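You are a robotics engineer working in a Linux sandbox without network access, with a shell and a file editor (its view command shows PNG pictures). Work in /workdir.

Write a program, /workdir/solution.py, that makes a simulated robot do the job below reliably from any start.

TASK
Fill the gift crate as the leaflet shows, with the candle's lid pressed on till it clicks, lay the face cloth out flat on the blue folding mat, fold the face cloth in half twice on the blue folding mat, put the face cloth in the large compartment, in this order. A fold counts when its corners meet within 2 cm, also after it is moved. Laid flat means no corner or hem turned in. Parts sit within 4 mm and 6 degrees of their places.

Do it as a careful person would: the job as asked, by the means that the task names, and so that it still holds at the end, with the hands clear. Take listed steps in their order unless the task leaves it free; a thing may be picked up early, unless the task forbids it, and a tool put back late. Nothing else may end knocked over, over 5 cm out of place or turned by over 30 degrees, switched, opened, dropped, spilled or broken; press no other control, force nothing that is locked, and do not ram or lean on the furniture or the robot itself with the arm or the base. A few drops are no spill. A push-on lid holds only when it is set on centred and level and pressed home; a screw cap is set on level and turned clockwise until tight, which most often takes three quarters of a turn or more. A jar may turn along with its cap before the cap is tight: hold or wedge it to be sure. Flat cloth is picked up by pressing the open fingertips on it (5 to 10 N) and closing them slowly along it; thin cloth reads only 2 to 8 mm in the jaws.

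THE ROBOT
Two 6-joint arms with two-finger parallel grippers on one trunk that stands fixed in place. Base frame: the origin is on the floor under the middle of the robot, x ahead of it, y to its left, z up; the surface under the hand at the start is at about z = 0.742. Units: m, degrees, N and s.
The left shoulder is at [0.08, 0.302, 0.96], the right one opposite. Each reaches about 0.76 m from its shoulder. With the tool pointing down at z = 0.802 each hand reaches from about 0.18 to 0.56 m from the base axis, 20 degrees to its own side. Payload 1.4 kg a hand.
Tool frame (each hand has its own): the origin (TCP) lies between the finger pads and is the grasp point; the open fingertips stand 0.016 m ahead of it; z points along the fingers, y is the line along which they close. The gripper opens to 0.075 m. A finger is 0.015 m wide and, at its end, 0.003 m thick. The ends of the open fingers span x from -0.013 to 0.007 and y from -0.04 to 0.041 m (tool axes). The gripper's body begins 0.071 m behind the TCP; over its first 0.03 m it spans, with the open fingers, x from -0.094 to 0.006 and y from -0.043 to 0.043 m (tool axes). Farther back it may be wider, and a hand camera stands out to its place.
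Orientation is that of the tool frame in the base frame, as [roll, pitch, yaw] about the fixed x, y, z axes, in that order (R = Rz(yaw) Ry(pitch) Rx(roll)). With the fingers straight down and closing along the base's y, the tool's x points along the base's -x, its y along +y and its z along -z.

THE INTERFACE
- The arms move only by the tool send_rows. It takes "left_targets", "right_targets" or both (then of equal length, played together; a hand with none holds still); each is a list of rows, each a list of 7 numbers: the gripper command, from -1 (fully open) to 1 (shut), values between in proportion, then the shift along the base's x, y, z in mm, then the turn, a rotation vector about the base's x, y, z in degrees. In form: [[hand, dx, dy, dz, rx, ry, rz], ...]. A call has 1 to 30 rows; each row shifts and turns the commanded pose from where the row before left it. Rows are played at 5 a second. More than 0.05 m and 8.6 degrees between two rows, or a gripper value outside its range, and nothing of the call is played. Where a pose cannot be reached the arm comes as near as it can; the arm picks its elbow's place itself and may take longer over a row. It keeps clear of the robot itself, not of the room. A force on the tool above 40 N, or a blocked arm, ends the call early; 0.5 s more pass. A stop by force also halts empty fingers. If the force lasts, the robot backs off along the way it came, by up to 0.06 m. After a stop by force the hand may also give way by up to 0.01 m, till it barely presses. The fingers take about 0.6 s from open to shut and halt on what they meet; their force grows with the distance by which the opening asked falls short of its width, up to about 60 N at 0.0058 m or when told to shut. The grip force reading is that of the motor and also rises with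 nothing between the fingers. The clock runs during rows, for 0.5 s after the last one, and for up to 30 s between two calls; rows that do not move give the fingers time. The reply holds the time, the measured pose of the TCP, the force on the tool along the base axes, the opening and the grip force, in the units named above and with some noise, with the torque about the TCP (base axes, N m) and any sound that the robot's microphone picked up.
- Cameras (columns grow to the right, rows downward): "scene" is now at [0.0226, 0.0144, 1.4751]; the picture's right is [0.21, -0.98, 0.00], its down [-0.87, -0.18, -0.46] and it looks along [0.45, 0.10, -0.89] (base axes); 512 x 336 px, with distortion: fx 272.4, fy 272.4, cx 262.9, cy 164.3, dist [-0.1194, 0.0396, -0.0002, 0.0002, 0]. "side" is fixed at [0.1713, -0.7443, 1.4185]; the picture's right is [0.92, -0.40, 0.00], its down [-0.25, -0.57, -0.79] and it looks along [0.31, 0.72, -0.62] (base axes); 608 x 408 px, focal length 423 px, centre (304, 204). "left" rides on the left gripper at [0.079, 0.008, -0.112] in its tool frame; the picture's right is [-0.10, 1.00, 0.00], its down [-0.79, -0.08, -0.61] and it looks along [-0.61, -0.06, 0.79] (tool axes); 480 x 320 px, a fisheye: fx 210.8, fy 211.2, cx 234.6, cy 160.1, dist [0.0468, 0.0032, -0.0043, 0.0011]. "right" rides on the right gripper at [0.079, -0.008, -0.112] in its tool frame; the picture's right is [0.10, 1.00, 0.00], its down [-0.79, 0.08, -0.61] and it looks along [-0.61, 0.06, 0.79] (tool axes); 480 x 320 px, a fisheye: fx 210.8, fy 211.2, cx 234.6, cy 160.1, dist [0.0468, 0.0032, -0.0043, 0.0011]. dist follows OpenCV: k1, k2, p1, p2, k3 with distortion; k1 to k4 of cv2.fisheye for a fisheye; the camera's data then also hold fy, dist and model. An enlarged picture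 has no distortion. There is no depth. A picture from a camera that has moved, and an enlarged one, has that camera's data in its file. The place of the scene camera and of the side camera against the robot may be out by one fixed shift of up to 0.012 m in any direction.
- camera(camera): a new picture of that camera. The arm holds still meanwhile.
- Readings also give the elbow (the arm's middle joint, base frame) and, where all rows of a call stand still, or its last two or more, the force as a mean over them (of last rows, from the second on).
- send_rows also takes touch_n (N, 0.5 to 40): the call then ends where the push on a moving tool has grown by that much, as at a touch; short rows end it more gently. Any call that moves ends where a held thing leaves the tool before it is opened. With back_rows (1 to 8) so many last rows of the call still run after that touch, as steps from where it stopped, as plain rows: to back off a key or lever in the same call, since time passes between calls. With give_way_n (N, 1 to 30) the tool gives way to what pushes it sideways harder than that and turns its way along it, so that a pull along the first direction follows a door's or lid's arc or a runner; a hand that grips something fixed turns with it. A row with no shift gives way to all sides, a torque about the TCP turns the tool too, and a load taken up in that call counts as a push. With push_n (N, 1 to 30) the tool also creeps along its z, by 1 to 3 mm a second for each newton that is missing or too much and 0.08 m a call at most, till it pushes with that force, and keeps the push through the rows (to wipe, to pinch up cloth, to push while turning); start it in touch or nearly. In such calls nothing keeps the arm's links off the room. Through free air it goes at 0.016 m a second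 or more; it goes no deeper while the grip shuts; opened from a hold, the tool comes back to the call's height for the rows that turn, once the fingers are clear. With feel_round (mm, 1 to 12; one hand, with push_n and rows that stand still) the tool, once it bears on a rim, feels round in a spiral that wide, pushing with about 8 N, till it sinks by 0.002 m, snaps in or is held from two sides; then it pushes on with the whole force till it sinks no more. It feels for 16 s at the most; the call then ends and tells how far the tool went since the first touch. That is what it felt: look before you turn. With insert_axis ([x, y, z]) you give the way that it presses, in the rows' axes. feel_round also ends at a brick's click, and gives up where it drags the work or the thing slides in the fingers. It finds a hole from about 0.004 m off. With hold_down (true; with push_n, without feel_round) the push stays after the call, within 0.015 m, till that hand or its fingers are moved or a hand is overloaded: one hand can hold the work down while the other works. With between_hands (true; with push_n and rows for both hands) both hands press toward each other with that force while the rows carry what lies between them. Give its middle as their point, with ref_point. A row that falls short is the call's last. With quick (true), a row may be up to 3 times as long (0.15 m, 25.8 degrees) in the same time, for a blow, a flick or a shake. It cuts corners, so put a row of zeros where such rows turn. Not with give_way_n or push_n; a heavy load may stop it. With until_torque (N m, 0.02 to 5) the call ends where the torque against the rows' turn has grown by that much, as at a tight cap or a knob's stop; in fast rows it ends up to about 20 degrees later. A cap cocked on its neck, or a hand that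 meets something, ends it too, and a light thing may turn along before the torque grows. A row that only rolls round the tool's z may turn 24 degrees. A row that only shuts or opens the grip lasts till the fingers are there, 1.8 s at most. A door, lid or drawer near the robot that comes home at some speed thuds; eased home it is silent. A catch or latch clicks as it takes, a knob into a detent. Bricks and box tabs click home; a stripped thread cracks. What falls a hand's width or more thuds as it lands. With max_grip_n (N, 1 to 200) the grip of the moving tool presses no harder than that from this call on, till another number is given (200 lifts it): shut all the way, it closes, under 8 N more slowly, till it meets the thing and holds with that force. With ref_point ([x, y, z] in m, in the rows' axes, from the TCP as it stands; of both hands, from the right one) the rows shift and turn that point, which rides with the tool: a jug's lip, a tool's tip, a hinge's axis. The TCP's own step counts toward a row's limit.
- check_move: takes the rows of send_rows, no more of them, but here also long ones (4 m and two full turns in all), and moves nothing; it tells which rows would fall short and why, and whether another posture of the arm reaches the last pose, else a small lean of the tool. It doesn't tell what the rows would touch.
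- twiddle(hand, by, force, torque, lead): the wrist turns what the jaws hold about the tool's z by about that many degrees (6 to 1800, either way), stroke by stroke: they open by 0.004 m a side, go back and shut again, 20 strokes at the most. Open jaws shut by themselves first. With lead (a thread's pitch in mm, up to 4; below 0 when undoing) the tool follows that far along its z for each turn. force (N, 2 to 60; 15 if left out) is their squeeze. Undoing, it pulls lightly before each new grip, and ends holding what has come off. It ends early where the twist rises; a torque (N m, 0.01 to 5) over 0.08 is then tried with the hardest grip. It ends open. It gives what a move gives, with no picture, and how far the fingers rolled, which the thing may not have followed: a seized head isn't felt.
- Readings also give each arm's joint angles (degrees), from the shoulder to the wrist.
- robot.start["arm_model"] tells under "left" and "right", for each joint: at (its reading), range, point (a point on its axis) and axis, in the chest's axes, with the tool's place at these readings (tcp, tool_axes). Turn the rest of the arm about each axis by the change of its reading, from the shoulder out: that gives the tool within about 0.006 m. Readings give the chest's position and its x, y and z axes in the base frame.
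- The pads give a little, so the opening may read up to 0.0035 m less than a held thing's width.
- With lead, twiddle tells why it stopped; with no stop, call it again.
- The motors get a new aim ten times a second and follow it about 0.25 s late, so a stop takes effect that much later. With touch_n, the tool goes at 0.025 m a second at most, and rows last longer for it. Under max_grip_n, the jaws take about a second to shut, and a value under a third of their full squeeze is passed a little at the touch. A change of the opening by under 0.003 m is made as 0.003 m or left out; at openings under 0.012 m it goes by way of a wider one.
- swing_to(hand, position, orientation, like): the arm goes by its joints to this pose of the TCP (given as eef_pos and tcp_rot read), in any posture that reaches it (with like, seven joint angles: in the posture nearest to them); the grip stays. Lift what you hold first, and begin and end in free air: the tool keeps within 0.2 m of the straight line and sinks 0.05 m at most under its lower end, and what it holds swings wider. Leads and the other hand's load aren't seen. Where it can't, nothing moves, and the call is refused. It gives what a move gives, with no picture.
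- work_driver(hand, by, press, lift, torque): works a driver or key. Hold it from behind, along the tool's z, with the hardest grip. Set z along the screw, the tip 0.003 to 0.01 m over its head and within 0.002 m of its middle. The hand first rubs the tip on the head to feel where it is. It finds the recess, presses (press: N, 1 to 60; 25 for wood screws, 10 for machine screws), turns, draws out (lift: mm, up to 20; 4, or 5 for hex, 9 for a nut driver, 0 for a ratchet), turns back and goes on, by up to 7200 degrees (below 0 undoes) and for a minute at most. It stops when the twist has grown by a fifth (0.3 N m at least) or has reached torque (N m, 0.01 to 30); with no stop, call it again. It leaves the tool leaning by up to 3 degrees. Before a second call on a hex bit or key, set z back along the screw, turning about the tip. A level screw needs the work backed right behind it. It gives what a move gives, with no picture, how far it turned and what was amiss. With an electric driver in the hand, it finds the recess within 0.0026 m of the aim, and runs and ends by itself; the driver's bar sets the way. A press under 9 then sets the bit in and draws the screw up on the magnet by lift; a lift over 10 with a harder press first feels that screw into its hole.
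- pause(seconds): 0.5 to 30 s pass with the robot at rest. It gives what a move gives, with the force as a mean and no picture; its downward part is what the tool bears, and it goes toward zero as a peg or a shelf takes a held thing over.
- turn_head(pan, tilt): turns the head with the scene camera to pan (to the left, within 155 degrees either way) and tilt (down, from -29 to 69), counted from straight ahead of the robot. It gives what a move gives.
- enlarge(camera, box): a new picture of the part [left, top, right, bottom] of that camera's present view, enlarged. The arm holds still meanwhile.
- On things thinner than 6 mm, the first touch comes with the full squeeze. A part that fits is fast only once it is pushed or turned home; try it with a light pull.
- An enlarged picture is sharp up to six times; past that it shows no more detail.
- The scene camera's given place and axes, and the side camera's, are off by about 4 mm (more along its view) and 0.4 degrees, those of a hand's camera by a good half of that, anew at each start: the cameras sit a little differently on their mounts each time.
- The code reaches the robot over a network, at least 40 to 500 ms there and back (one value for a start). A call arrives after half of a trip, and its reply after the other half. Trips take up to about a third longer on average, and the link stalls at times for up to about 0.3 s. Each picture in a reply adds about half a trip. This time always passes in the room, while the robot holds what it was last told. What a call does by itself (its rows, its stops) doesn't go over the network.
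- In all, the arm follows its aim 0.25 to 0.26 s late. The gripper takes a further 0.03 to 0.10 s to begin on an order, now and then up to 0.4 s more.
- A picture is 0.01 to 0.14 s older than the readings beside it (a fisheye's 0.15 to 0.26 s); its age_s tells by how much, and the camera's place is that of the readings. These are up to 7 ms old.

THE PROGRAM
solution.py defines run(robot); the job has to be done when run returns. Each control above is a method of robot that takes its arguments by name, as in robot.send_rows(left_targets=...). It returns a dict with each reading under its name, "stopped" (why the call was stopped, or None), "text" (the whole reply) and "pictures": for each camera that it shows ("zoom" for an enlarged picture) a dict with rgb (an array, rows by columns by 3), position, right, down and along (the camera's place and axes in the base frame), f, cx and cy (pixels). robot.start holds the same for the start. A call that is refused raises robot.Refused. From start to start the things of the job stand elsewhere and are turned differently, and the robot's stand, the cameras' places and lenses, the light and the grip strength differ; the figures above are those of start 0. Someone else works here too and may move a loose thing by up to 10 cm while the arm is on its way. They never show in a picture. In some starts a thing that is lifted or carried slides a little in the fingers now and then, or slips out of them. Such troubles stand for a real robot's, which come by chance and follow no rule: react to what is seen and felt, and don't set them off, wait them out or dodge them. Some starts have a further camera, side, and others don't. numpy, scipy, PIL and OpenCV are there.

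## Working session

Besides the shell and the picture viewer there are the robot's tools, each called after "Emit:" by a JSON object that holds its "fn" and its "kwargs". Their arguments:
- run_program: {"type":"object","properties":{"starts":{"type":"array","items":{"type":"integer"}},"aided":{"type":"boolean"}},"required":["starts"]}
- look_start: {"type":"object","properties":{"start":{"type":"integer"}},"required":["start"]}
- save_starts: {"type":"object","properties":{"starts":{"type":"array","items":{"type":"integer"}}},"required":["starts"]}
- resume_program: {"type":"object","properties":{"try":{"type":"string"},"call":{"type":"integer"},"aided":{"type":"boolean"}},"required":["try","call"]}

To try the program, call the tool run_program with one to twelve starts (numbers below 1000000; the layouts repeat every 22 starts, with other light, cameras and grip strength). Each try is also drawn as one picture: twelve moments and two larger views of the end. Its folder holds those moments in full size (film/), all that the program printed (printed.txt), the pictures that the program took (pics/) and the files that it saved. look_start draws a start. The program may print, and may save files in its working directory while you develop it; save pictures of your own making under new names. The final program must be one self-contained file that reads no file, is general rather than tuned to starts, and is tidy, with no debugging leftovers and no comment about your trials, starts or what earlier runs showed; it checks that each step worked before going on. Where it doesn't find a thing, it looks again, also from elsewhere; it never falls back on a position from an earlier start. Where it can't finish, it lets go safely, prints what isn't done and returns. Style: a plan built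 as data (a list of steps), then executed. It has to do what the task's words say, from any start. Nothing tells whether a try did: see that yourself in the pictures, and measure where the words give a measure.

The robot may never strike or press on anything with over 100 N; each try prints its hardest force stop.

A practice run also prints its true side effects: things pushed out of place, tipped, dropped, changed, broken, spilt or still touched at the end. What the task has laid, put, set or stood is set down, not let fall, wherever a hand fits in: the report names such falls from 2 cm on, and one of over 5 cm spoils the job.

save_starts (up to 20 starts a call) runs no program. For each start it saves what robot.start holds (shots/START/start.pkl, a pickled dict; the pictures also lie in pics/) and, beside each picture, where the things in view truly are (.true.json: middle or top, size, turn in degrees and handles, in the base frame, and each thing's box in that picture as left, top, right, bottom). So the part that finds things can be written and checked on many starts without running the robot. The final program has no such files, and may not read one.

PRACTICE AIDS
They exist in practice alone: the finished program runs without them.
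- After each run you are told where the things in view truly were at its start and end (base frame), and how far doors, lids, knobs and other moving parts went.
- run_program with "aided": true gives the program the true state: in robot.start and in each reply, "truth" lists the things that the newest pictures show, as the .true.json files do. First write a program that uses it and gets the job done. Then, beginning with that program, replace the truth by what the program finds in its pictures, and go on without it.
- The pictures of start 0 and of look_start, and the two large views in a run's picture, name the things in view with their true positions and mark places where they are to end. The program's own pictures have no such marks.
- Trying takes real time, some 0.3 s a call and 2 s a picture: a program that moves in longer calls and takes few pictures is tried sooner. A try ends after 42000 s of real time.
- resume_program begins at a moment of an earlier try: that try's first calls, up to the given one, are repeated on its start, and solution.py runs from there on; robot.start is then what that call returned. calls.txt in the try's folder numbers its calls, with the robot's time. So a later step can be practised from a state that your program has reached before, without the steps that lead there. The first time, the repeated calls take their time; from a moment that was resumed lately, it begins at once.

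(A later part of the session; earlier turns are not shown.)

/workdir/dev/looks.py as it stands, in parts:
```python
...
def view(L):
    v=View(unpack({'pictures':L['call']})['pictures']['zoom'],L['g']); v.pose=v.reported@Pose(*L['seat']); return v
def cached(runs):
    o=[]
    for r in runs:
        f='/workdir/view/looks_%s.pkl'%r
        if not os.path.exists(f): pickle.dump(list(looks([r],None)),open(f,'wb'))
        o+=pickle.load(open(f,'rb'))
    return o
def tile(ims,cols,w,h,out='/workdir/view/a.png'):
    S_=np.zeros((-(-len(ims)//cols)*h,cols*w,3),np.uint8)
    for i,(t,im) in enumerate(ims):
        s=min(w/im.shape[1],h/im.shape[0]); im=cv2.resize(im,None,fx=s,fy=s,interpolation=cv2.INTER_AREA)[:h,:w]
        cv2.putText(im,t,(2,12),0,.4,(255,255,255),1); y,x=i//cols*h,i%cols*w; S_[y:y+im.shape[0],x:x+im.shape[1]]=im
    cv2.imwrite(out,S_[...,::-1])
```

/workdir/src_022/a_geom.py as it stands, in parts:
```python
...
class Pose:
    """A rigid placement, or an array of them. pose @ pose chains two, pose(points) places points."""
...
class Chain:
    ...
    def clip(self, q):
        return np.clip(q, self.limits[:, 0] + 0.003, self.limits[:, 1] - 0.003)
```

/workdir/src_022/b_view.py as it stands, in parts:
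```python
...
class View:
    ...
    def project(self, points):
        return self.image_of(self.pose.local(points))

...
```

```bash
cd /workdir; cat src/h_outline.py src/j_main.py; cat dev/x.py dev/job.py
```

```text
# ---------------------------------------------------------------- seeing the cloth

CLOTH_SIDE = 0.276
CLOTH_THICKNESS = 0.004
ENDS = {"far": 1.0, "near": -1.0}


@dataclass
class Corner:
    """A corner of the cloth's outline, the way it points, and its flaw: under 1 where it is sharp and square."""
    point: np.ndarray
    outward: np.ndarray
    flaw: float


class Outline:
    """The outline of the cloth in one picture: a point every millimetre, counter-clockwise seen from above."""

    def __init__(self, view, z):
        mask = largest_blob(cv2.GaussianBlur(np.float32(view.mask("cloth")), (0, 0), 1) > 0.5)
        if mask.sum() < 300:
            raise Failed("the face cloth is not to be seen")
        contour = max(cv2.findContours(np.uint8(mask), cv2.RETR_EXTERNAL, cv2.CHAIN_APPROX_NONE)[0], key=len)[:, 0]
        points = view.on_plane(ndimage.gaussian_filter1d(np.float64(contour), 1, 0, mode="wrap"), z)
        way = np.cumsum(norm(points - np.roll(points, 1, 0)))
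        self.points = np.stack([np.interp(np.arange(0, way[-1], 0.001), way, x, period=way[-1]) for x in points.T], 1)
        self.openness = cv2.contourArea(np.float32(self.points[:, :2])) / CLOTH_SIDE ** 2
        self.middle = self.points.mean(0)
        self.normals = np.cross(unit(self.ahead(3) - self.ahead(-3)), UP)
        beside = view.project(self.points + 0.005 * self.normals)
        self.free = view.lookup(~view.fingers, beside)
        self.corners = self.find_corners()

    def ahead(self, millimetres):
        return np.roll(self.points, -millimetres, 0)

    def turning(self, near, far):
        """The angle by which the outline turns between its stretches so far before and behind each point."""
        before, after = self.ahead(-near) - self.ahead(-far), self.ahead(far) - self.ahead(near)
        return wrap(bearing(after.T) - bearing(before.T))

    def find_corners(self):
        tight, wide = self.turning(0, 6), self.turning(5, 20)
        hidden = ndimage.uniform_filter1d(np.float64(~self.free), 41, mode="wrap")
        flaws = np.maximum(68 - tight, 0) / 15 + ((wide - 88) / 25) ** 2 + ((self.turning(20, 45) - 95) / 65) ** 2 + 5 * hidden
        outward = unit(unit(self.ahead(-5) - self.ahead(-25)) + unit(self.ahead(5) - self.ahead(25)))
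        peaks = (tight == ndimage.maximum_filter1d(tight, 25, mode="wrap")) & (wide > 35)
        return [Corner(self.points[i], outward[i], flaws[i]) for i in np.flatnonzero(peaks)]

    def quad(self):
        """The four outermost corners of a cloth that lies about square to the robot, by end and side."""
        points = {(end, hand): self.points[np.argmax(self.points @ (x, y, 0))] for end, x in ENDS.items() for hand, y in SIDE.items()}
        quad = {}
        for (end, hand), point in points.items():
            sides = [unit(point - other) for key, other in points.items() if (key[0] == end) != (key[1] == hand)]
            flaw = min((corner.flaw for corner in self.corners if norm(corner.point - point) < 0.006), default=9)
            quad[end, hand] = Corner(point, unit(sum(sides)), flaw)
        return quad

    def measures(self, depth, width, tolerance):
        """Whether the outline is a rectangle of these shares of the cloth's side."""
        far_left, far_right, near_left, near_right = (corner.point for corner in self.quad().values())
        sides = norm(np.array([far_left - near_left, far_right - near_right, far_left - far_right, near_left - near_right]))
        return (np.abs(sides - CLOTH_SIDE * np.repeat((depth, width), 2)).max() < tolerance
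                and abs(self.openness - depth * width) < 0.06)

    def nearest(self, point):
        return self.points[np.argmin(norm(self.points - point))]

    def stretch(self, point, inward, depth):
        """The numbers of the outline's points round this one that lie no deeper inward than so much."""
        offsets = self.points - point
        return np.flatnonzero(self.free & (norm(offsets) < 0.075) & (offsets @ inward < depth))[::3]

    def shift_in(self, view, stretch, reach):
        """How far off a stretch of the outline shows in another picture; None if it isn't within reach any more."""
        steps = np.arange(-reach, reach + 1e-6, 0.001)
        shifts = np.array([(x, y, 0) for x in steps for y in steps])
        evidence = (2.0 * view.mask("cloth") - 1) * ~view.fingers
        votes = np.concatenate([np.sign(depth) * view.lookup(evidence, view.project(
            shifts[:, None] + (self.points - depth * self.normals)[stretch])) for depth in (-0.005, -0.0015, 0.0015, 0.005)], 1)
        scores = votes.sum(1) / (np.abs(votes).sum(1) + 0.3 * votes.shape[1]) - 4 * norm(shifts)
        return shifts[scores.argmax()] if scores.max() > 0.3 else None


# ---------------------------------------------------------------- the job

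GIFTS = ("lip balm", "lotion", "shower gel", "candle", "bath salts")
SETBACKS = 4


@dataclass
class Step:
    """A step of the job. Its action checks its own result; if that fails, the job goes on so many steps back."""
    words: str
    action: callable
    back: int = 0


def make_plan(bench, packer, folder):
    return [
        Step("calibrate the cameras and arms on the folding mat", bench.calibrate),
        Step("find the crate and what goes in it", bench.survey),
        Step("slide the divider into its slots", partial(packer.pack, "divider")),
        Step("lay the cork insert behind the divider", partial(packer.pack, "insert")),
        Step("find the gifts again", bench.survey),
        *(Step(f"stand the {name} in its hole", partial(packer.pack, name)) for name in GIFTS),
        Step("press the lid on the candle till it clicks", partial(packer.pack, "lid")),
        Step("lay the face cloth out flat on the mat", folder.spread),
        Step("fold the face cloth in half", partial(folder.fold, 1), back=1),
        Step("fold the face cloth in half again", partial(folder.fold, 2), back=2),
        Step("put the face cloth in the large compartment", folder.stow, back=3),
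    ]


def run(robot):
    bench = Bench(robot)
    packer, folder = Packer(bench), Folder(bench)
    plan, done, setbacks = make_plan(bench, packer, folder), 0, 0
    while done < len(plan) and setbacks < SETBACKS:
        step = plan[done]
        try:
            step.action()
            done += 1
        except Failed as failure:
            print(f"Could not {step.words}: {failure}")
            done, setbacks = done - step.back, setbacks + 1
            try:
                packer.free_hands()
                bench.travel({})
            except Failed as failure:
                print(f"Could not clear the hands: {failure}")
    print("Not done: " + "; ".join(step.words for step in plan[done:]) if done < len(plan) else "All steps are done.")
from clothlog import *
VAR={}
def whole(rec,seconds=900,troubles=9,keep=None):
    b=begin(rec,seconds,troubles); say=log_cloth(rec,b); B=S.Bench; w=rec.wrap
    for n in('spread','fold','stow'): w(S.Folder,n,pre=lambda f,*a,n=n:(rec.log(n.upper(),*a),save_state(rec,b)))
    w(S.Packer,'pack',pre=lambda k,n:save_state(rec,b))
    def once(r): S.Bench=B; return b
    if keep:
        mp=S.make_plan; S.make_plan=lambda *a:[s for i,s in enumerate(mp(*a)) if i in keep]
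    S.Bench=once; S.run(rec)
CLOTH=(0,1,11,12,13,14)
@trial
def run(rec):
    v=VAR.get(START,{}); S.TUNE.update(v); rec.log('VAR',v); whole(rec,620,5)
from instr import *
S=load(); globals().update({k:v for k,v in S.__dict__.items() if not k.startswith('__')})
START=int(os.getcwd().split('start')[-1]) if 'start' in os.getcwd() else 0
class Quit(BaseException): pass
def save_state(rec,b,extra=None):
    r=b.rig.robot; b.rig.robot=None
    pickle.dump((b,extra,rec.truth,rec.n),open('state_%d.pkl'%rec.n,'wb')); b.rig.robot=r; rec.log('CHECKPOINT',rec.n)
def begin(rec,seconds=1e9,troubles=99):
    ctx={}; w=instrument(S,rec,ctx); t0=rec.clock; n=[0]
    def pr(*a):
        rec.log('PRINT',*a); n[0]+=1
        if n[0]>troubles: raise Quit
    S.print=pr
    def guard(*a,**k):
        if rec.clock-t0>seconds: raise Quit
    w(S.Rig,'call',pre=guard)
    if rec.start['clock']>1:
        b,extra=restore(rec); del b.robot; b.rig.robot=rec
    else: b=S.Bench(rec)
    ctx['bench']=b; rec.wrap=w; return b
def trial(fn):
    def f(rec):
        try: fn(rec)
        except Quit: rec.log('QUIT')
    return guarded(f)
ORDER=('divider','insert','lip balm','lotion','shower gel','candle','bath salts','lid')
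```

```bash
cd /workdir; cat src/d_rig.py; cat dev/clothlog.py dev/cw.py dev/build.py
```

```text
# ---------------------------------------------------------------- the robot

FULL_OPENING = 0.075

# how far friction keeps each motor behind its command, and how far the play in its gears keeps the link behind that
FRICTION_LAG = np.radians([0.07, 0.3, 0.22, 0.62, 0.45, 0.55])
GEAR_PLAY = np.radians([0.14, 0.11, 0.06, 0.05, 0.10, 0.09])


def read_pose(reply, hand):
    roll, pitch, yaw = reply[hand + "_tcp_rot"]
    return Pose(reply[hand + "_eef_pos"], about(UP, yaw) @ about(EY, pitch) @ about(EX, roll))


class Arm:
    """One arm: its readings, its standing command, its load, and the map from readings to true poses.

    The map has zero errors of the joints, sag of the pitch joints under the hand's weight,
    a shift of the arm's base, and the seat of the hand camera.
    """

    PRIOR = np.r_[np.radians([0.7, 0.7, 0.7, 4, 1.5, 4]), 0.01, 0.01, 0.04,
                  [0.015] * 3, [0.004] * 3, np.radians([0.3] * 3)]
    USUAL = np.r_[np.zeros(8), 0.055, np.zeros(9)]

    def __init__(self, hand, start):
        self.hand = hand
        self.chain = Chain(start["arm_model"][hand], np.array(start["chest position"]))
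        self.update(start)
        self.sense = np.zeros(6, int)
        self.friction = FRICTION_LAG.copy()
        self.restart(self.reading, adrift=False)
        self.width = FULL_OPENING
        self.load = self.held = None
        self.lens = View(start["pictures"][hand])
        self.nominal_mount = self.reading.inv() @ self.lens.reported
        self.errors = self.USUAL.copy()
        self.sightings = []

    def update(self, reply):
        self.reading = read_pose(reply, self.hand)
        self.opening = reply[self.hand + "_opening"]
        self.force = np.array(reply.get(self.hand + "_mean force", reply[self.hand + "_wrist_force"]))

    def restart(self, command, adrift):
        """Takes the robot's standing command to be this pose; adrift, that is only roughly so."""
        self.command, self.adrift = command, adrift
        self.wanted = self.chain.inverse(command)[0] - self.sense * GEAR_PLAY

    def _bend(self, q, errors):
        pose, points, axes = self.chain.frames(q)
        levers = np.cross(axes[1:4], pose((-0.04, 0, -0.13)) - points[1:4]) @ -UP
        return errors[:6] + np.r_[0, errors[6:9] * (levers - (0.35, 0.25, 0.07)), 0, 0]

    def _true(self, q, errors):
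        return self.chain.forward(q + self._bend(q, errors)).shifted(errors[9:12])

    def pose_at(self, q):
        """The true pose of the tool at these joint angles."""
        return self._true(q, self.errors)

    def joints_for(self, pose):
        """Joint angles that bring the tool truly to the pose, or near it, and the margin left in degrees."""
        q, margin = self.chain.inverse(pose.shifted(-self.errors[9:12]), self.errors[:6])
        return self.chain.clip(q + self.errors[:6] - self._bend(q, self.errors)), margin

    def margin(self, poses):
        return self.chain.inverse(poses.shifted(-self.errors[9:12]), self.errors[:6])[1]

    def swing(self, a, b):
        """The most that a joint turns between two true poses, in degrees."""
        return np.degrees(np.abs(self.joints_for(a)[0] - self.joints_for(b)[0]).max())

    @property
    def joints(self):
        return self.chain.inverse(self.reading)[0] - self.sense * GEAR_PLAY

    @property
    def lag(self):
        return self.chain.inverse(self.command)[0] - self.chain.inverse(self.reading)[0]

    @property
    def pose(self):
        return self.pose_at(self.joints)

    @property
    def aim(self):
        return self.pose_at(self.wanted)

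    @property
    def camera(self):
        return self.pose @ self.nominal_mount.nudged(self.errors[12:])

    def learn(self, camera):
        """Refits the map with the camera's true pose at the present readings."""
        self.sightings.append((self.joints, camera))
        noise = np.repeat([0.0004, np.radians(0.09)], 3)

        def misfit(errors):
            back = self.nominal_mount.nudged(errors[12:]).inv()
            return np.concatenate([self._true(q, errors).twist_to(seen @ back) / noise for q, seen in self.sightings])

        self.errors = solve(misfit, self.PRIOR, self.errors, spread=6.0, rounds=3, usual=self.USUAL)

    def commands_for(self, poses):
        """Commands that take the tool through the true poses: each joint's leads it by its friction and play."""
        commands, reached = [], self.joints
        for pose in poses:
            self.wanted = self.joints_for(pose)[0]
            step = self.wanted - reached
            moving = (step * self.sense > 0) | (np.abs(step) > 0.2 * (FRICTION_LAG + GEAR_PLAY))
            self.sense = np.where(moving, np.sign(step), self.sense).astype(int)
            reached = np.where(moving, self.wanted, reached)
            commands.append(self.chain.forward(self.chain.clip(self.wanted + self.sense * (self.friction + GEAR_PLAY))))
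        return commands


class Rig:
    """Moves the arms to true poses and takes pictures with known camera poses."""

    def __init__(self, robot):
        self.robot = robot
        self.arms = {hand: Arm(hand, robot.start) for hand in HANDS}
        self.head = View(robot.start["pictures"]["scene"])
        self.head_seat = Pose()
        self.reply = robot.start
        self.snapped = False
        self.gains = dict.fromkeys(("scene",) + HANDS, 1.0)

    def call(self, control, **arguments):
        try:
            reply = getattr(self.robot, control)(**arguments)
        except self.robot.Refused as refusal:
            raise Failed(f"the robot refused {control}: {refusal}") from None
        if "left_eef_pos" in reply:
            self.reply = reply
            self.snapped |= "snap" in reply["text"] or "click" in reply["text"]
            for arm in self.arms.values():
                arm.update(reply)
        return reply

    def turn_head(self, pan, tilt):
        self.call("turn_head", pan=float(pan), tilt=float(tilt))
        self.head = self.look("scene")
        return self.head

    def balance(self, camera, view, table_points):
        gains = view.white_balance(table_points)
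        view.tint(gains)
        self.gains[camera] = self.gains[camera] * gains

    def place_camera(self, camera, view):
        view.pose = view.reported @ self.head_seat if camera == "scene" else self.arms[camera].camera
        return view

    def look(self, camera, at=None, margin=0.0):
        """A picture of the camera's whole view, or an enlarged one of the points `at` with a margin."""
        arm = self.arms.get(camera)
        if at is None:
            picture = self.call("camera", camera=camera)["pictures"][camera]
        else:
            lens, at = self.place_camera(camera, arm.lens if arm else self.head), np.atleast_2d(at)
            pixels, pad = lens.project(at), (margin * lens.focal[0] / norm(at - lens.pose.p))[:, None]
            low = np.clip((pixels - pad).min(0), 0, lens.size - 30)
            high = np.clip((pixels + pad).max(0), low + 30, lens.size)
            picture = self.call("enlarge", camera=camera, box=[int(x) for x in (*low, *high)])["pictures"]["zoom"]
        view = View(picture, self.gains[camera])
        if arm:
            arm.reading = view.reported @ arm.nominal_mount.inv()
        return self.place_camera(camera, view)

    def play(self, commands, rest=0, widths=None, **options):
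        """Sends each hand through a list of motor poses, its jaws going evenly to `widths`, then rests some rows.

        Returns why it stopped early, if it did.
        """
        rows = {}
        for hand, poses in commands.items():
            arm = self.arms[hand]
            ramp = np.linspace(arm.width, (widths or {}).get(hand, arm.width), len(poses) + 1)[1:]
            arm.width = (widths or {}).get(hand, arm.width)
            grips = np.clip(1 - 2 * np.r_[ramp, [arm.width] * rest] / FULL_OPENING, -1, 1)
            steps = [np.r_[(b.p - a.p) * 1000, np.degrees(rotvec(b.R @ a.R.T))]
                     for a, b in zip([arm.command] + poses, poses)] + [np.zeros(6)] * rest
            rows[hand + "_targets"] = np.c_[grips, steps]
        pieces = 1 + np.max([(norm(r[:, 1:4]) / 49, norm(r[:, 4:]) / 8.5) for r in rows.values()], (0, 1)).astype(int)
        rows = {key: np.repeat(np.c_[r[:, 0], r[:, 1:] / pieces[:, None]], pieces, 0).tolist() for key, r in rows.items()}
        for first in range(0, pieces.sum(), 30):
            reply = self.call("send_rows", **{key: r[first:first + 30] for key, r in rows.items()}, **options)
            stopped = reply["stopped"] or ("out of reach" if "out of reach" in reply["text"] else None)
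            if stopped or "push_n" in options:
                for hand in commands:
                    self.arms[hand].restart(self.arms[hand].reading, adrift=True)
                return stopped
        for hand, poses in commands.items():
            if poses:
                self.arms[hand].command = poses[-1]
        return None

    def move(self, paths, speed=0.23, ease=0, rows=1, **options):
        """Moves the hands together through their lists of true poses; returns why it stopped early, if it did.

        The end is drawn out over `ease` more rows, since joints that stop at speed swing past their aim and stick.
        """
        paths = {hand: [self.arms[hand].aim] + (path if isinstance(path, list) else [path])
                 for hand, path in paths.items()}
        poses = {hand: path[:1] for hand, path in paths.items()}
        for leg in range(1, max(len(path) for path in paths.values())):
            ends = {hand: (path[min(leg - 1, len(path) - 1)], path[min(leg, len(path) - 1)])
                    for hand, path in paths.items()}
            count = int(np.ceil(max(max(norm(b.p - a.p) / (0.2 * speed), a.angle_to(b) / min(8, 50 * speed),
                                        self.arms[hand].swing(a, b) / (80 * speed), rows) for hand, (a, b) in ends.items())))
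            for hand, (a, b) in ends.items():
                poses[hand] += [a.toward(b, i / count) for i in range(1, count + 1)]
        for way in poses.values() if ease else ():
            end = way[-1]
            for i in range(max(1, len(way) - 3), len(way)):
                way[i] = way[i - 1].toward(way[i], 0.7)
            way += [end.toward(way[-1], (i / ease) ** 2.5) for i in reversed(range(ease))]
        return self.play({hand: self.arms[hand].commands_for(way[1:]) for hand, way in poses.items()}, **options)

    def come_to_rest(self, arm):
        """In free air, waits for the joints to catch up. Where they stop tells of their friction and of the command's drift."""
        if (np.abs(arm.lag) > FRICTION_LAG + 0.025).any():
            self.call("pause", seconds=0.7)
        surplus = np.clip(arm.lag - arm.sense * arm.friction, -0.02, 0.02)
        arm.friction += 0.12 * arm.sense * np.clip(surplus, -0.003, 0.003)
        q = arm.chain.inverse(arm.command)[0]
        arm.command = arm.chain.forward(q - 0.3 * surplus) @ arm.chain.forward(q).inv() @ arm.command

    def guide(self, arm, path, speed=0.1, **options):
        """Moves one hand, which must not be stopped on its way."""
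        stopped = self.move({arm.hand: path}, speed, **options)
        if stopped:
            raise Failed(f"the {arm.hand} hand was stopped: {stopped}")

    def take_bearings(self, arm):
        """In free air, fixes a standing command that a stop or a push has left unknown."""
        if arm.adrift:
            hand, before = arm.hand, self.reply
            self.call("swing_to", hand=hand, position=before[hand + "_eef_pos"], orientation=before[hand + "_tcp_rot"],
                      like=before[hand + "_joint angles"])
            arm.restart(read_pose(before, hand), adrift=False)

    def grip(self, widths, rows=1, **options):
        return self.play({hand: [] for hand in widths}, rows, widths, **options)
from job import *
def log_cloth(rec,b,peek=True):
    w=rec.wrap; log=rec.log; mm=lambda v:(np.asarray(v)*1000).round().astype(int).tolist(); of=open('outlines.pkl','wb')
    def say(tag):
        t=rec.truth['face cloth']; log(' CLOTH',tag,mm(np.array(t['own_corners'])-rec.truth['blue folding mat']['top']),'top',round(1000*(t['top_z']-.742)),'open',t['lies_open'])
    def looked(o,f,layers=1):
        o=f.outline; say('look'); q=o.quad(); pickle.dump((rec.n,o.points,b.rig.gains['scene'],(b.rig.head_seat.p,b.rig.head_seat.R),(b.mat.p,b.mat.R)),of); of.flush()
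        log('  quad',[mm(b.mat.local(q[k].point)[:2]) for k in(('near','left'),('near','right'),('far','right'),('far','left'))],'area %.2f'%o.openness,'corners',[(*mm(b.mat.local(c.point)[:2]),round(float(c.flaw),1)) for c in o.corners if c.flaw<3.5])
    w(S.Folder,'look',post=looked)
    def desc(s):
        def att(T):
            y=T.R[:,1]*np.sign(s.poses[0].R[:,1]@-s.nip.inward); return '%d/%d/%d'%(bearing(y),np.degrees(np.arcsin(y[2])),np.degrees(np.arctan2(-T.R[2,0],-T.R[2,2])))
        return '%s %.1f %s %s > %s %s'%(s.arm.hand[0],s.cost,mm(b.mat.local(s.nip.anchor)[:2]),att(s.poses[0]),mm(b.mat.local(s.poses[-1](TIP))),att(s.poses[-1])) if s.cost<np.inf else s.arm.hand[0]+' NO@%d'%(len(s.poses)-1)
    w(S.Folder,'perform',pre=lambda f,ss,**k:log('PERFORM',' | '.join(map(desc,ss))))
    w(S.Outline,'shift_in',post=lambda r,*a:log('  shift',None if r is None else mm(r[:2])))
    def hands(tag,pic):
        def f(*a,**k):
            ss=[x for x in a if isinstance(x,(tuple,list))][-1]
            log('  '+tag,' | '.join('%s o %.1f F %s tip %s'%(s.arm.hand[0],s.arm.opening*1000,s.arm.force.round(),mm(b.mat.local(s.arm.pose(TIP)))) for s in ss))
            if pic and peek:
                for s in ss: b.rig.look(s.arm.hand,s.arm.pose(TIP),pic)
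                say(tag)
        return f
    w(S.Folder,'pinch',post=hands('pinched',.06)); w(S.Folder,'carry',post=hands('carried',.08))
    w(S.Folder,'line_up',post=hands('lined',0)); w(S.Folder,'let_go',post=hands('released',.1))
    return say
"""cw.py RUN: corner offsets at each stage of each fold"""
import sys,glob,re,numpy as np,ast
f=lambda v:','.join('%d'%x for x in v).ljust(11)
for want in sys.argv[2:]:
  for d in sorted(glob.glob('/workdir/runs/%s_start*'%sys.argv[1])):
    step=''; out=[]; base=None
    for l in open(d+'/log.txt'):
        m=re.match(r'\[(\d+) \d+s\] +(\w+) ?(.*)',l)
        if not m: continue
        n,tag,rest=m.groups()
        if tag in('SPREAD','FOLD','STOW'): step=tag[:2]+rest
        if tag=='shift' and step==want and out and out[-1].startswith(('car','sh')): out.append('sh'+rest.replace(' ',''))
        if tag=='CLOTH':
            c=np.array(ast.literal_eval(re.search(r'\[\[.*\]\]',rest).group())); k=rest.split()[0]; top=re.search(r'top (\S+)',rest).group(1)
            if step=='SP': order=[np.argmax(c[:,:2]@v) for v in((-1,1),(-1,-1),(1,-1),(1,1))]
            A,B,C,D=c[order]
            if step!=want: base=(A,B); continue
            if k=='pinched': out.append('#%s pin A%s'%(n,f((A-base[0])[:2])[:7])); continue
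            if step=='FO1': out.append('%s D %s C %s t%s'%(k[:3],f(D-A),f(C-B),top))
            else: out.append('%s D %s C %s B %s t%s'%(k[:3],f((D-A)[:2])[:7],f(C-A),f(B-A),top))
    if out: print(d.split('start')[-1],'|'.join(o for o in out if not o.startswith('iro')))
import glob,sys
open(sys.argv[1] if sys.argv[1:] else '/workdir/final.py','w').write(''.join(open(f).read() for f in sorted(glob.glob('/workdir/src/*.py'))))
```

```bash
cd /workdir; cat dev/looks.py dev/ed.py; cat dev/mockc.py
```

```text
"""all head looks at the cloth, with truth"""
from land import *
def looks(runs,steps=('SP','FO1','FO2','ST')):
    for run in runs:
      for d in dirs(run):
        try: f=open('/workdir/runs/'+d.replace('_','_start')+'/outlines.pkl','rb')
        except OSError: continue
        O={}
        while True:
            try: o=pickle.load(f); O[o[0]]=o
            except Exception: break
        C=None
        for n,step,k,c in events(d):
            if k=='look' and n in O and (not steps or step in steps):
                C=C or calls('/workdir/runs/'+d.replace('_','_start')); _,pts,g,seat,mat=O[n]
                if 'zoom' not in C[n][2]['pictures']: continue
                yield dict(d=d,n=n,step=step,c=c,call=C[n][2]['pictures'],g=g,seat=seat,mat=mat)
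def view(L):
    v=View(unpack({'pictures':L['call']})['pictures']['zoom'],L['g']); v.pose=v.reported@Pose(*L['seat']); return v
def cached(runs):
    o=[]
    for r in runs:
        f='/workdir/view/looks_%s.pkl'%r
        if not os.path.exists(f): pickle.dump(list(looks([r],None)),open(f,'wb'))
        o+=pickle.load(open(f,'rb'))
    return o
def tile(ims,cols,w,h,out='/workdir/view/a.png'):
    S_=np.zeros((-(-len(ims)//cols)*h,cols*w,3),np.uint8)
    for i,(t,im) in enumerate(ims):
        s=min(w/im.shape[1],h/im.shape[0]); im=cv2.resize(im,None,fx=s,fy=s,interpolation=cv2.INTER_AREA)[:h,:w]
        cv2.putText(im,t,(2,12),0,.4,(255,255,255),1); y,x=i//cols*h,i%cols*w; S_[y:y+im.shape[0],x:x+im.shape[1]]=im
    cv2.imwrite(out,S_[...,::-1])
def sub(f,*pairs):
    p='/workdir/'+f; s=open(p).read()
    for a,b in zip(pairs[::2],pairs[1::2]):
        if isinstance(a,tuple):
            assert s.count(a[0])==1,(f,a[0],s.count(a[0])); i=s.index(a[0]); j=s.index(a[1],i+1) if a[1] else len(s); s=s[:i]+b+s[j:]
        else:
            assert s.count(a)==1,(f,a,s.count(a)); s=s.replace(a,b)
    open(p,'w').write(s)
"""reach check of the cloth strokes for all layouts"""
from mock import *
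def poly(S,P):
    o=S.Outline.__new__(S.Outline); P=np.array([S.at_height(p,.744) for p in P])
    o.points=np.concatenate([np.linspace(a,b,int(S.norm(b-a)*1000),endpoint=False) for a,b in zip(P,np.roll(P,-1,0))]); o.free=np.ones(len(o.points),bool); o.corners=o.find_corners(); o.middle=o.points.mean(0); return o
def desc(S,s):
    def att(T):
        y=T.R[:,1]*np.sign(s.poses[0].R[:,1]@-s.nip.inward); return '%d/%d/%d'%(S.bearing(y),np.degrees(np.arcsin(y[2])),np.degrees(np.arctan2(-T.R[2,0],-T.R[2,2])))
    return '%s %.1f %s>%s'%(s.arm.hand[0],s.cost,att(s.poses[0]),att(s.poses[-1])) if s.cost<np.inf else s.arm.hand[0]+' NO@%d'%(len(s.poses+s.after)-1)
def dryc(i,shift):
    S=load(); T=layout(i); m=Mock(S,i,0); b=S.Bench(m)
    for a in b.arms.values(): a.errors[9]=shift/1000; a.errors[3]=np.radians(shift/4.4)
    b.mat=mat=S.level(T['blue folding mat']['top']); b.parts['crate'].pose=S.level(mat([-.04*(i==13),-.295,-.002]))
    k=S.Packer(b)
    for n in('divider','insert','lip balm','lotion','shower gel','candle','bath salts','lid'): b.parts[n].pose=k.goal(b.parts[n])
    b.fixtures['leaflet'].pose=S.level(b.mat([.26,0,0]))@S.Pose(R=S.about(S.EY,15))
    f=S.Folder(b); c=np.array(T['face cloth']['own_corners']); c[:,2]=.744; e=S.bearing(c[3]-c[2]); t=time.process_time()
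    f.outline=types.SimpleNamespace(middle=np.array(T['face cloth']['centre']),openness=.3,corners=[S.Corner(c[2],S.direction(e+178),0),S.Corner(c[3],S.direction(e-40),0)])
    out=[f.by_two_corners(),f.by_one_corner(3)]
    r=lambda x0,x1,y0,y1:poly(S,mat([(x0,y0,0),(x1,y0,0),(x1,y1,0),(x0,y1,0)]))
    f.outline=r(-.148,.128,-.138,.138); f.outline.openness=.8; out+=[f.by_two_corners(),f.first_fold()]
    f.outline=r(-.144,-.005,-.139,.139); out.append(f.second_fold())
    f.outline=r(-.144,-.005,0,.139); out.append(f.stowing())
    print(i,mat.p[:2],' | '.join(', '.join(desc(S,s) for s in o or[]) for o in out),'%.0fs'%(time.process_time()-t))
if __name__=='__main__':
    for i in map(int,sys.argv[2:]) if sys.argv[2:] else range(22): dryc(i,float(sys.argv[1]))
```

```bash
cd /workdir/dev; cat land.py | head -40; python - <<'E'
from looks import *
Ls=cached(['019','020','021','022'])
from collections import Counter
print(Counter(L['d'] for L in Ls if L['step']=='SP').most_common(12))
E
```

```text
"""land.py: how well shift_in finds the lower layer at the end of a fold's carry"""
from tr import *
import re,ast
def state(d,n):
    fs=sorted((int(f.split('_')[-1][:-4]),f) for f in glob.glob('/workdir/runs/'+d.replace('_','_start')+'/state_*.pkl'))
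    return pickle.load(open([f for k,f in fs if k<=n][-1],'rb'))[0]
def view_at(d,n,b):
    c=run_calls(d)[n]; cam=c[1]['camera']; v=View(list(unpack(c[2])['pictures'].values())[0],b.rig.gains[cam]); a=b.arms.get(cam)
    if a: a.reading=v.reported@a.nominal_mount.inv(); a.sense*=0
    return b.rig.place_camera(cam,v)
def events(d):
    step=''
    for l in open('/workdir/runs/'+d.replace('_','_start')+'/log.txt'):
        m=re.match(r'\[(\d+) \d+s\] +(\w+) ?(.*)',l)
        if not m: continue
        n,tag,rest=m.groups()
        if tag in('SPREAD','FOLD','STOW'): step=tag[:2]+rest
        if tag=='CLOTH': yield int(n),step,rest.split()[0],np.array(ast.literal_eval(re.search(r'\[\[.*\]\]',rest).group()))
def dirs(run): return [run+'_'+d.split('start')[-1] for d in sorted(glob.glob('/workdir/runs/%s_start*'%run))]
if __name__=='__main__':
  for d in dirs(sys.argv[1]):
    out=[]
    for n,step,k,c in events(d):
        if k=='look': n0,c0=n,c
        if k=='carried' and step[:2]=='FO':
            b=state(d,n); f=Folder(b); L=int(step[2]); o=f.outline=Outline(view_at(d,n0,b),MAT_Z+L*.002); q=o.quad()
            for m,nip in([(n-1,corner_nip(q['near','left'],0)),(n,corner_nip(q['near','right'],0))] if L==1 else [(n,f.side_nip('left',.084,.034,2))]):
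                j=np.argmin(norm(c0-1000*b.mat.local(nip.edge))); s=o.shift_in(view_at(d,m,b),o.stretch(nip.edge,nip.inward,nip.bite-.008),.024)
                out.append('%s %s'%((c-c0)[j,:2],None if s is None else (s[:2]*1000-(c-c0)[j,:2]).round().astype(int)))
    print(d,' | '.join(out))
[('019_181', 6), ('019_193', 6), ('019_183', 5), ('020_211', 5), ('020_213', 5), ('019_176', 4), ('019_186', 4), ('019_197', 4), ('020_214', 4), ('021_232', 4), ('021_236', 4), ('019_184', 3)]
```

```bash
cd /workdir/dev; python - <<'E'
from looks import *
Ls=cached(['019','020','021','022'])
ims=[]
for d in('019_181','019_193','020_211','020_213'):
    S_=[L for L in Ls if L['d']==d]
    S_=[L for i,L in enumerate(S_) if i==0 or np.abs(L['c']-S_[i-1]['c']).max()>3]
    for L in ([S_[0]]+S_[1:][-5:]+[None]*6)[:6]:
        if L is None: ims.append(('',np.zeros((10,10,3),np.uint8))); continue
        v=view(L); im=np.ascontiguousarray(np.uint8(np.clip(v.rgb,0,255)) if v.rgb.max()>2 else np.uint8(np.clip(v.rgb*255,0,255)))
        for k,p in zip('ABCD',v.project(Pose(*L['mat'])(L['c']/1000))): cv2.circle(im,tuple(int(x) for x in p),7,(255,255,0),2)
        ims.append((d+' '+L['step']+str(L['n']),im))
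tile(ims,6,260,230)
E
```

```text
(no output)
```

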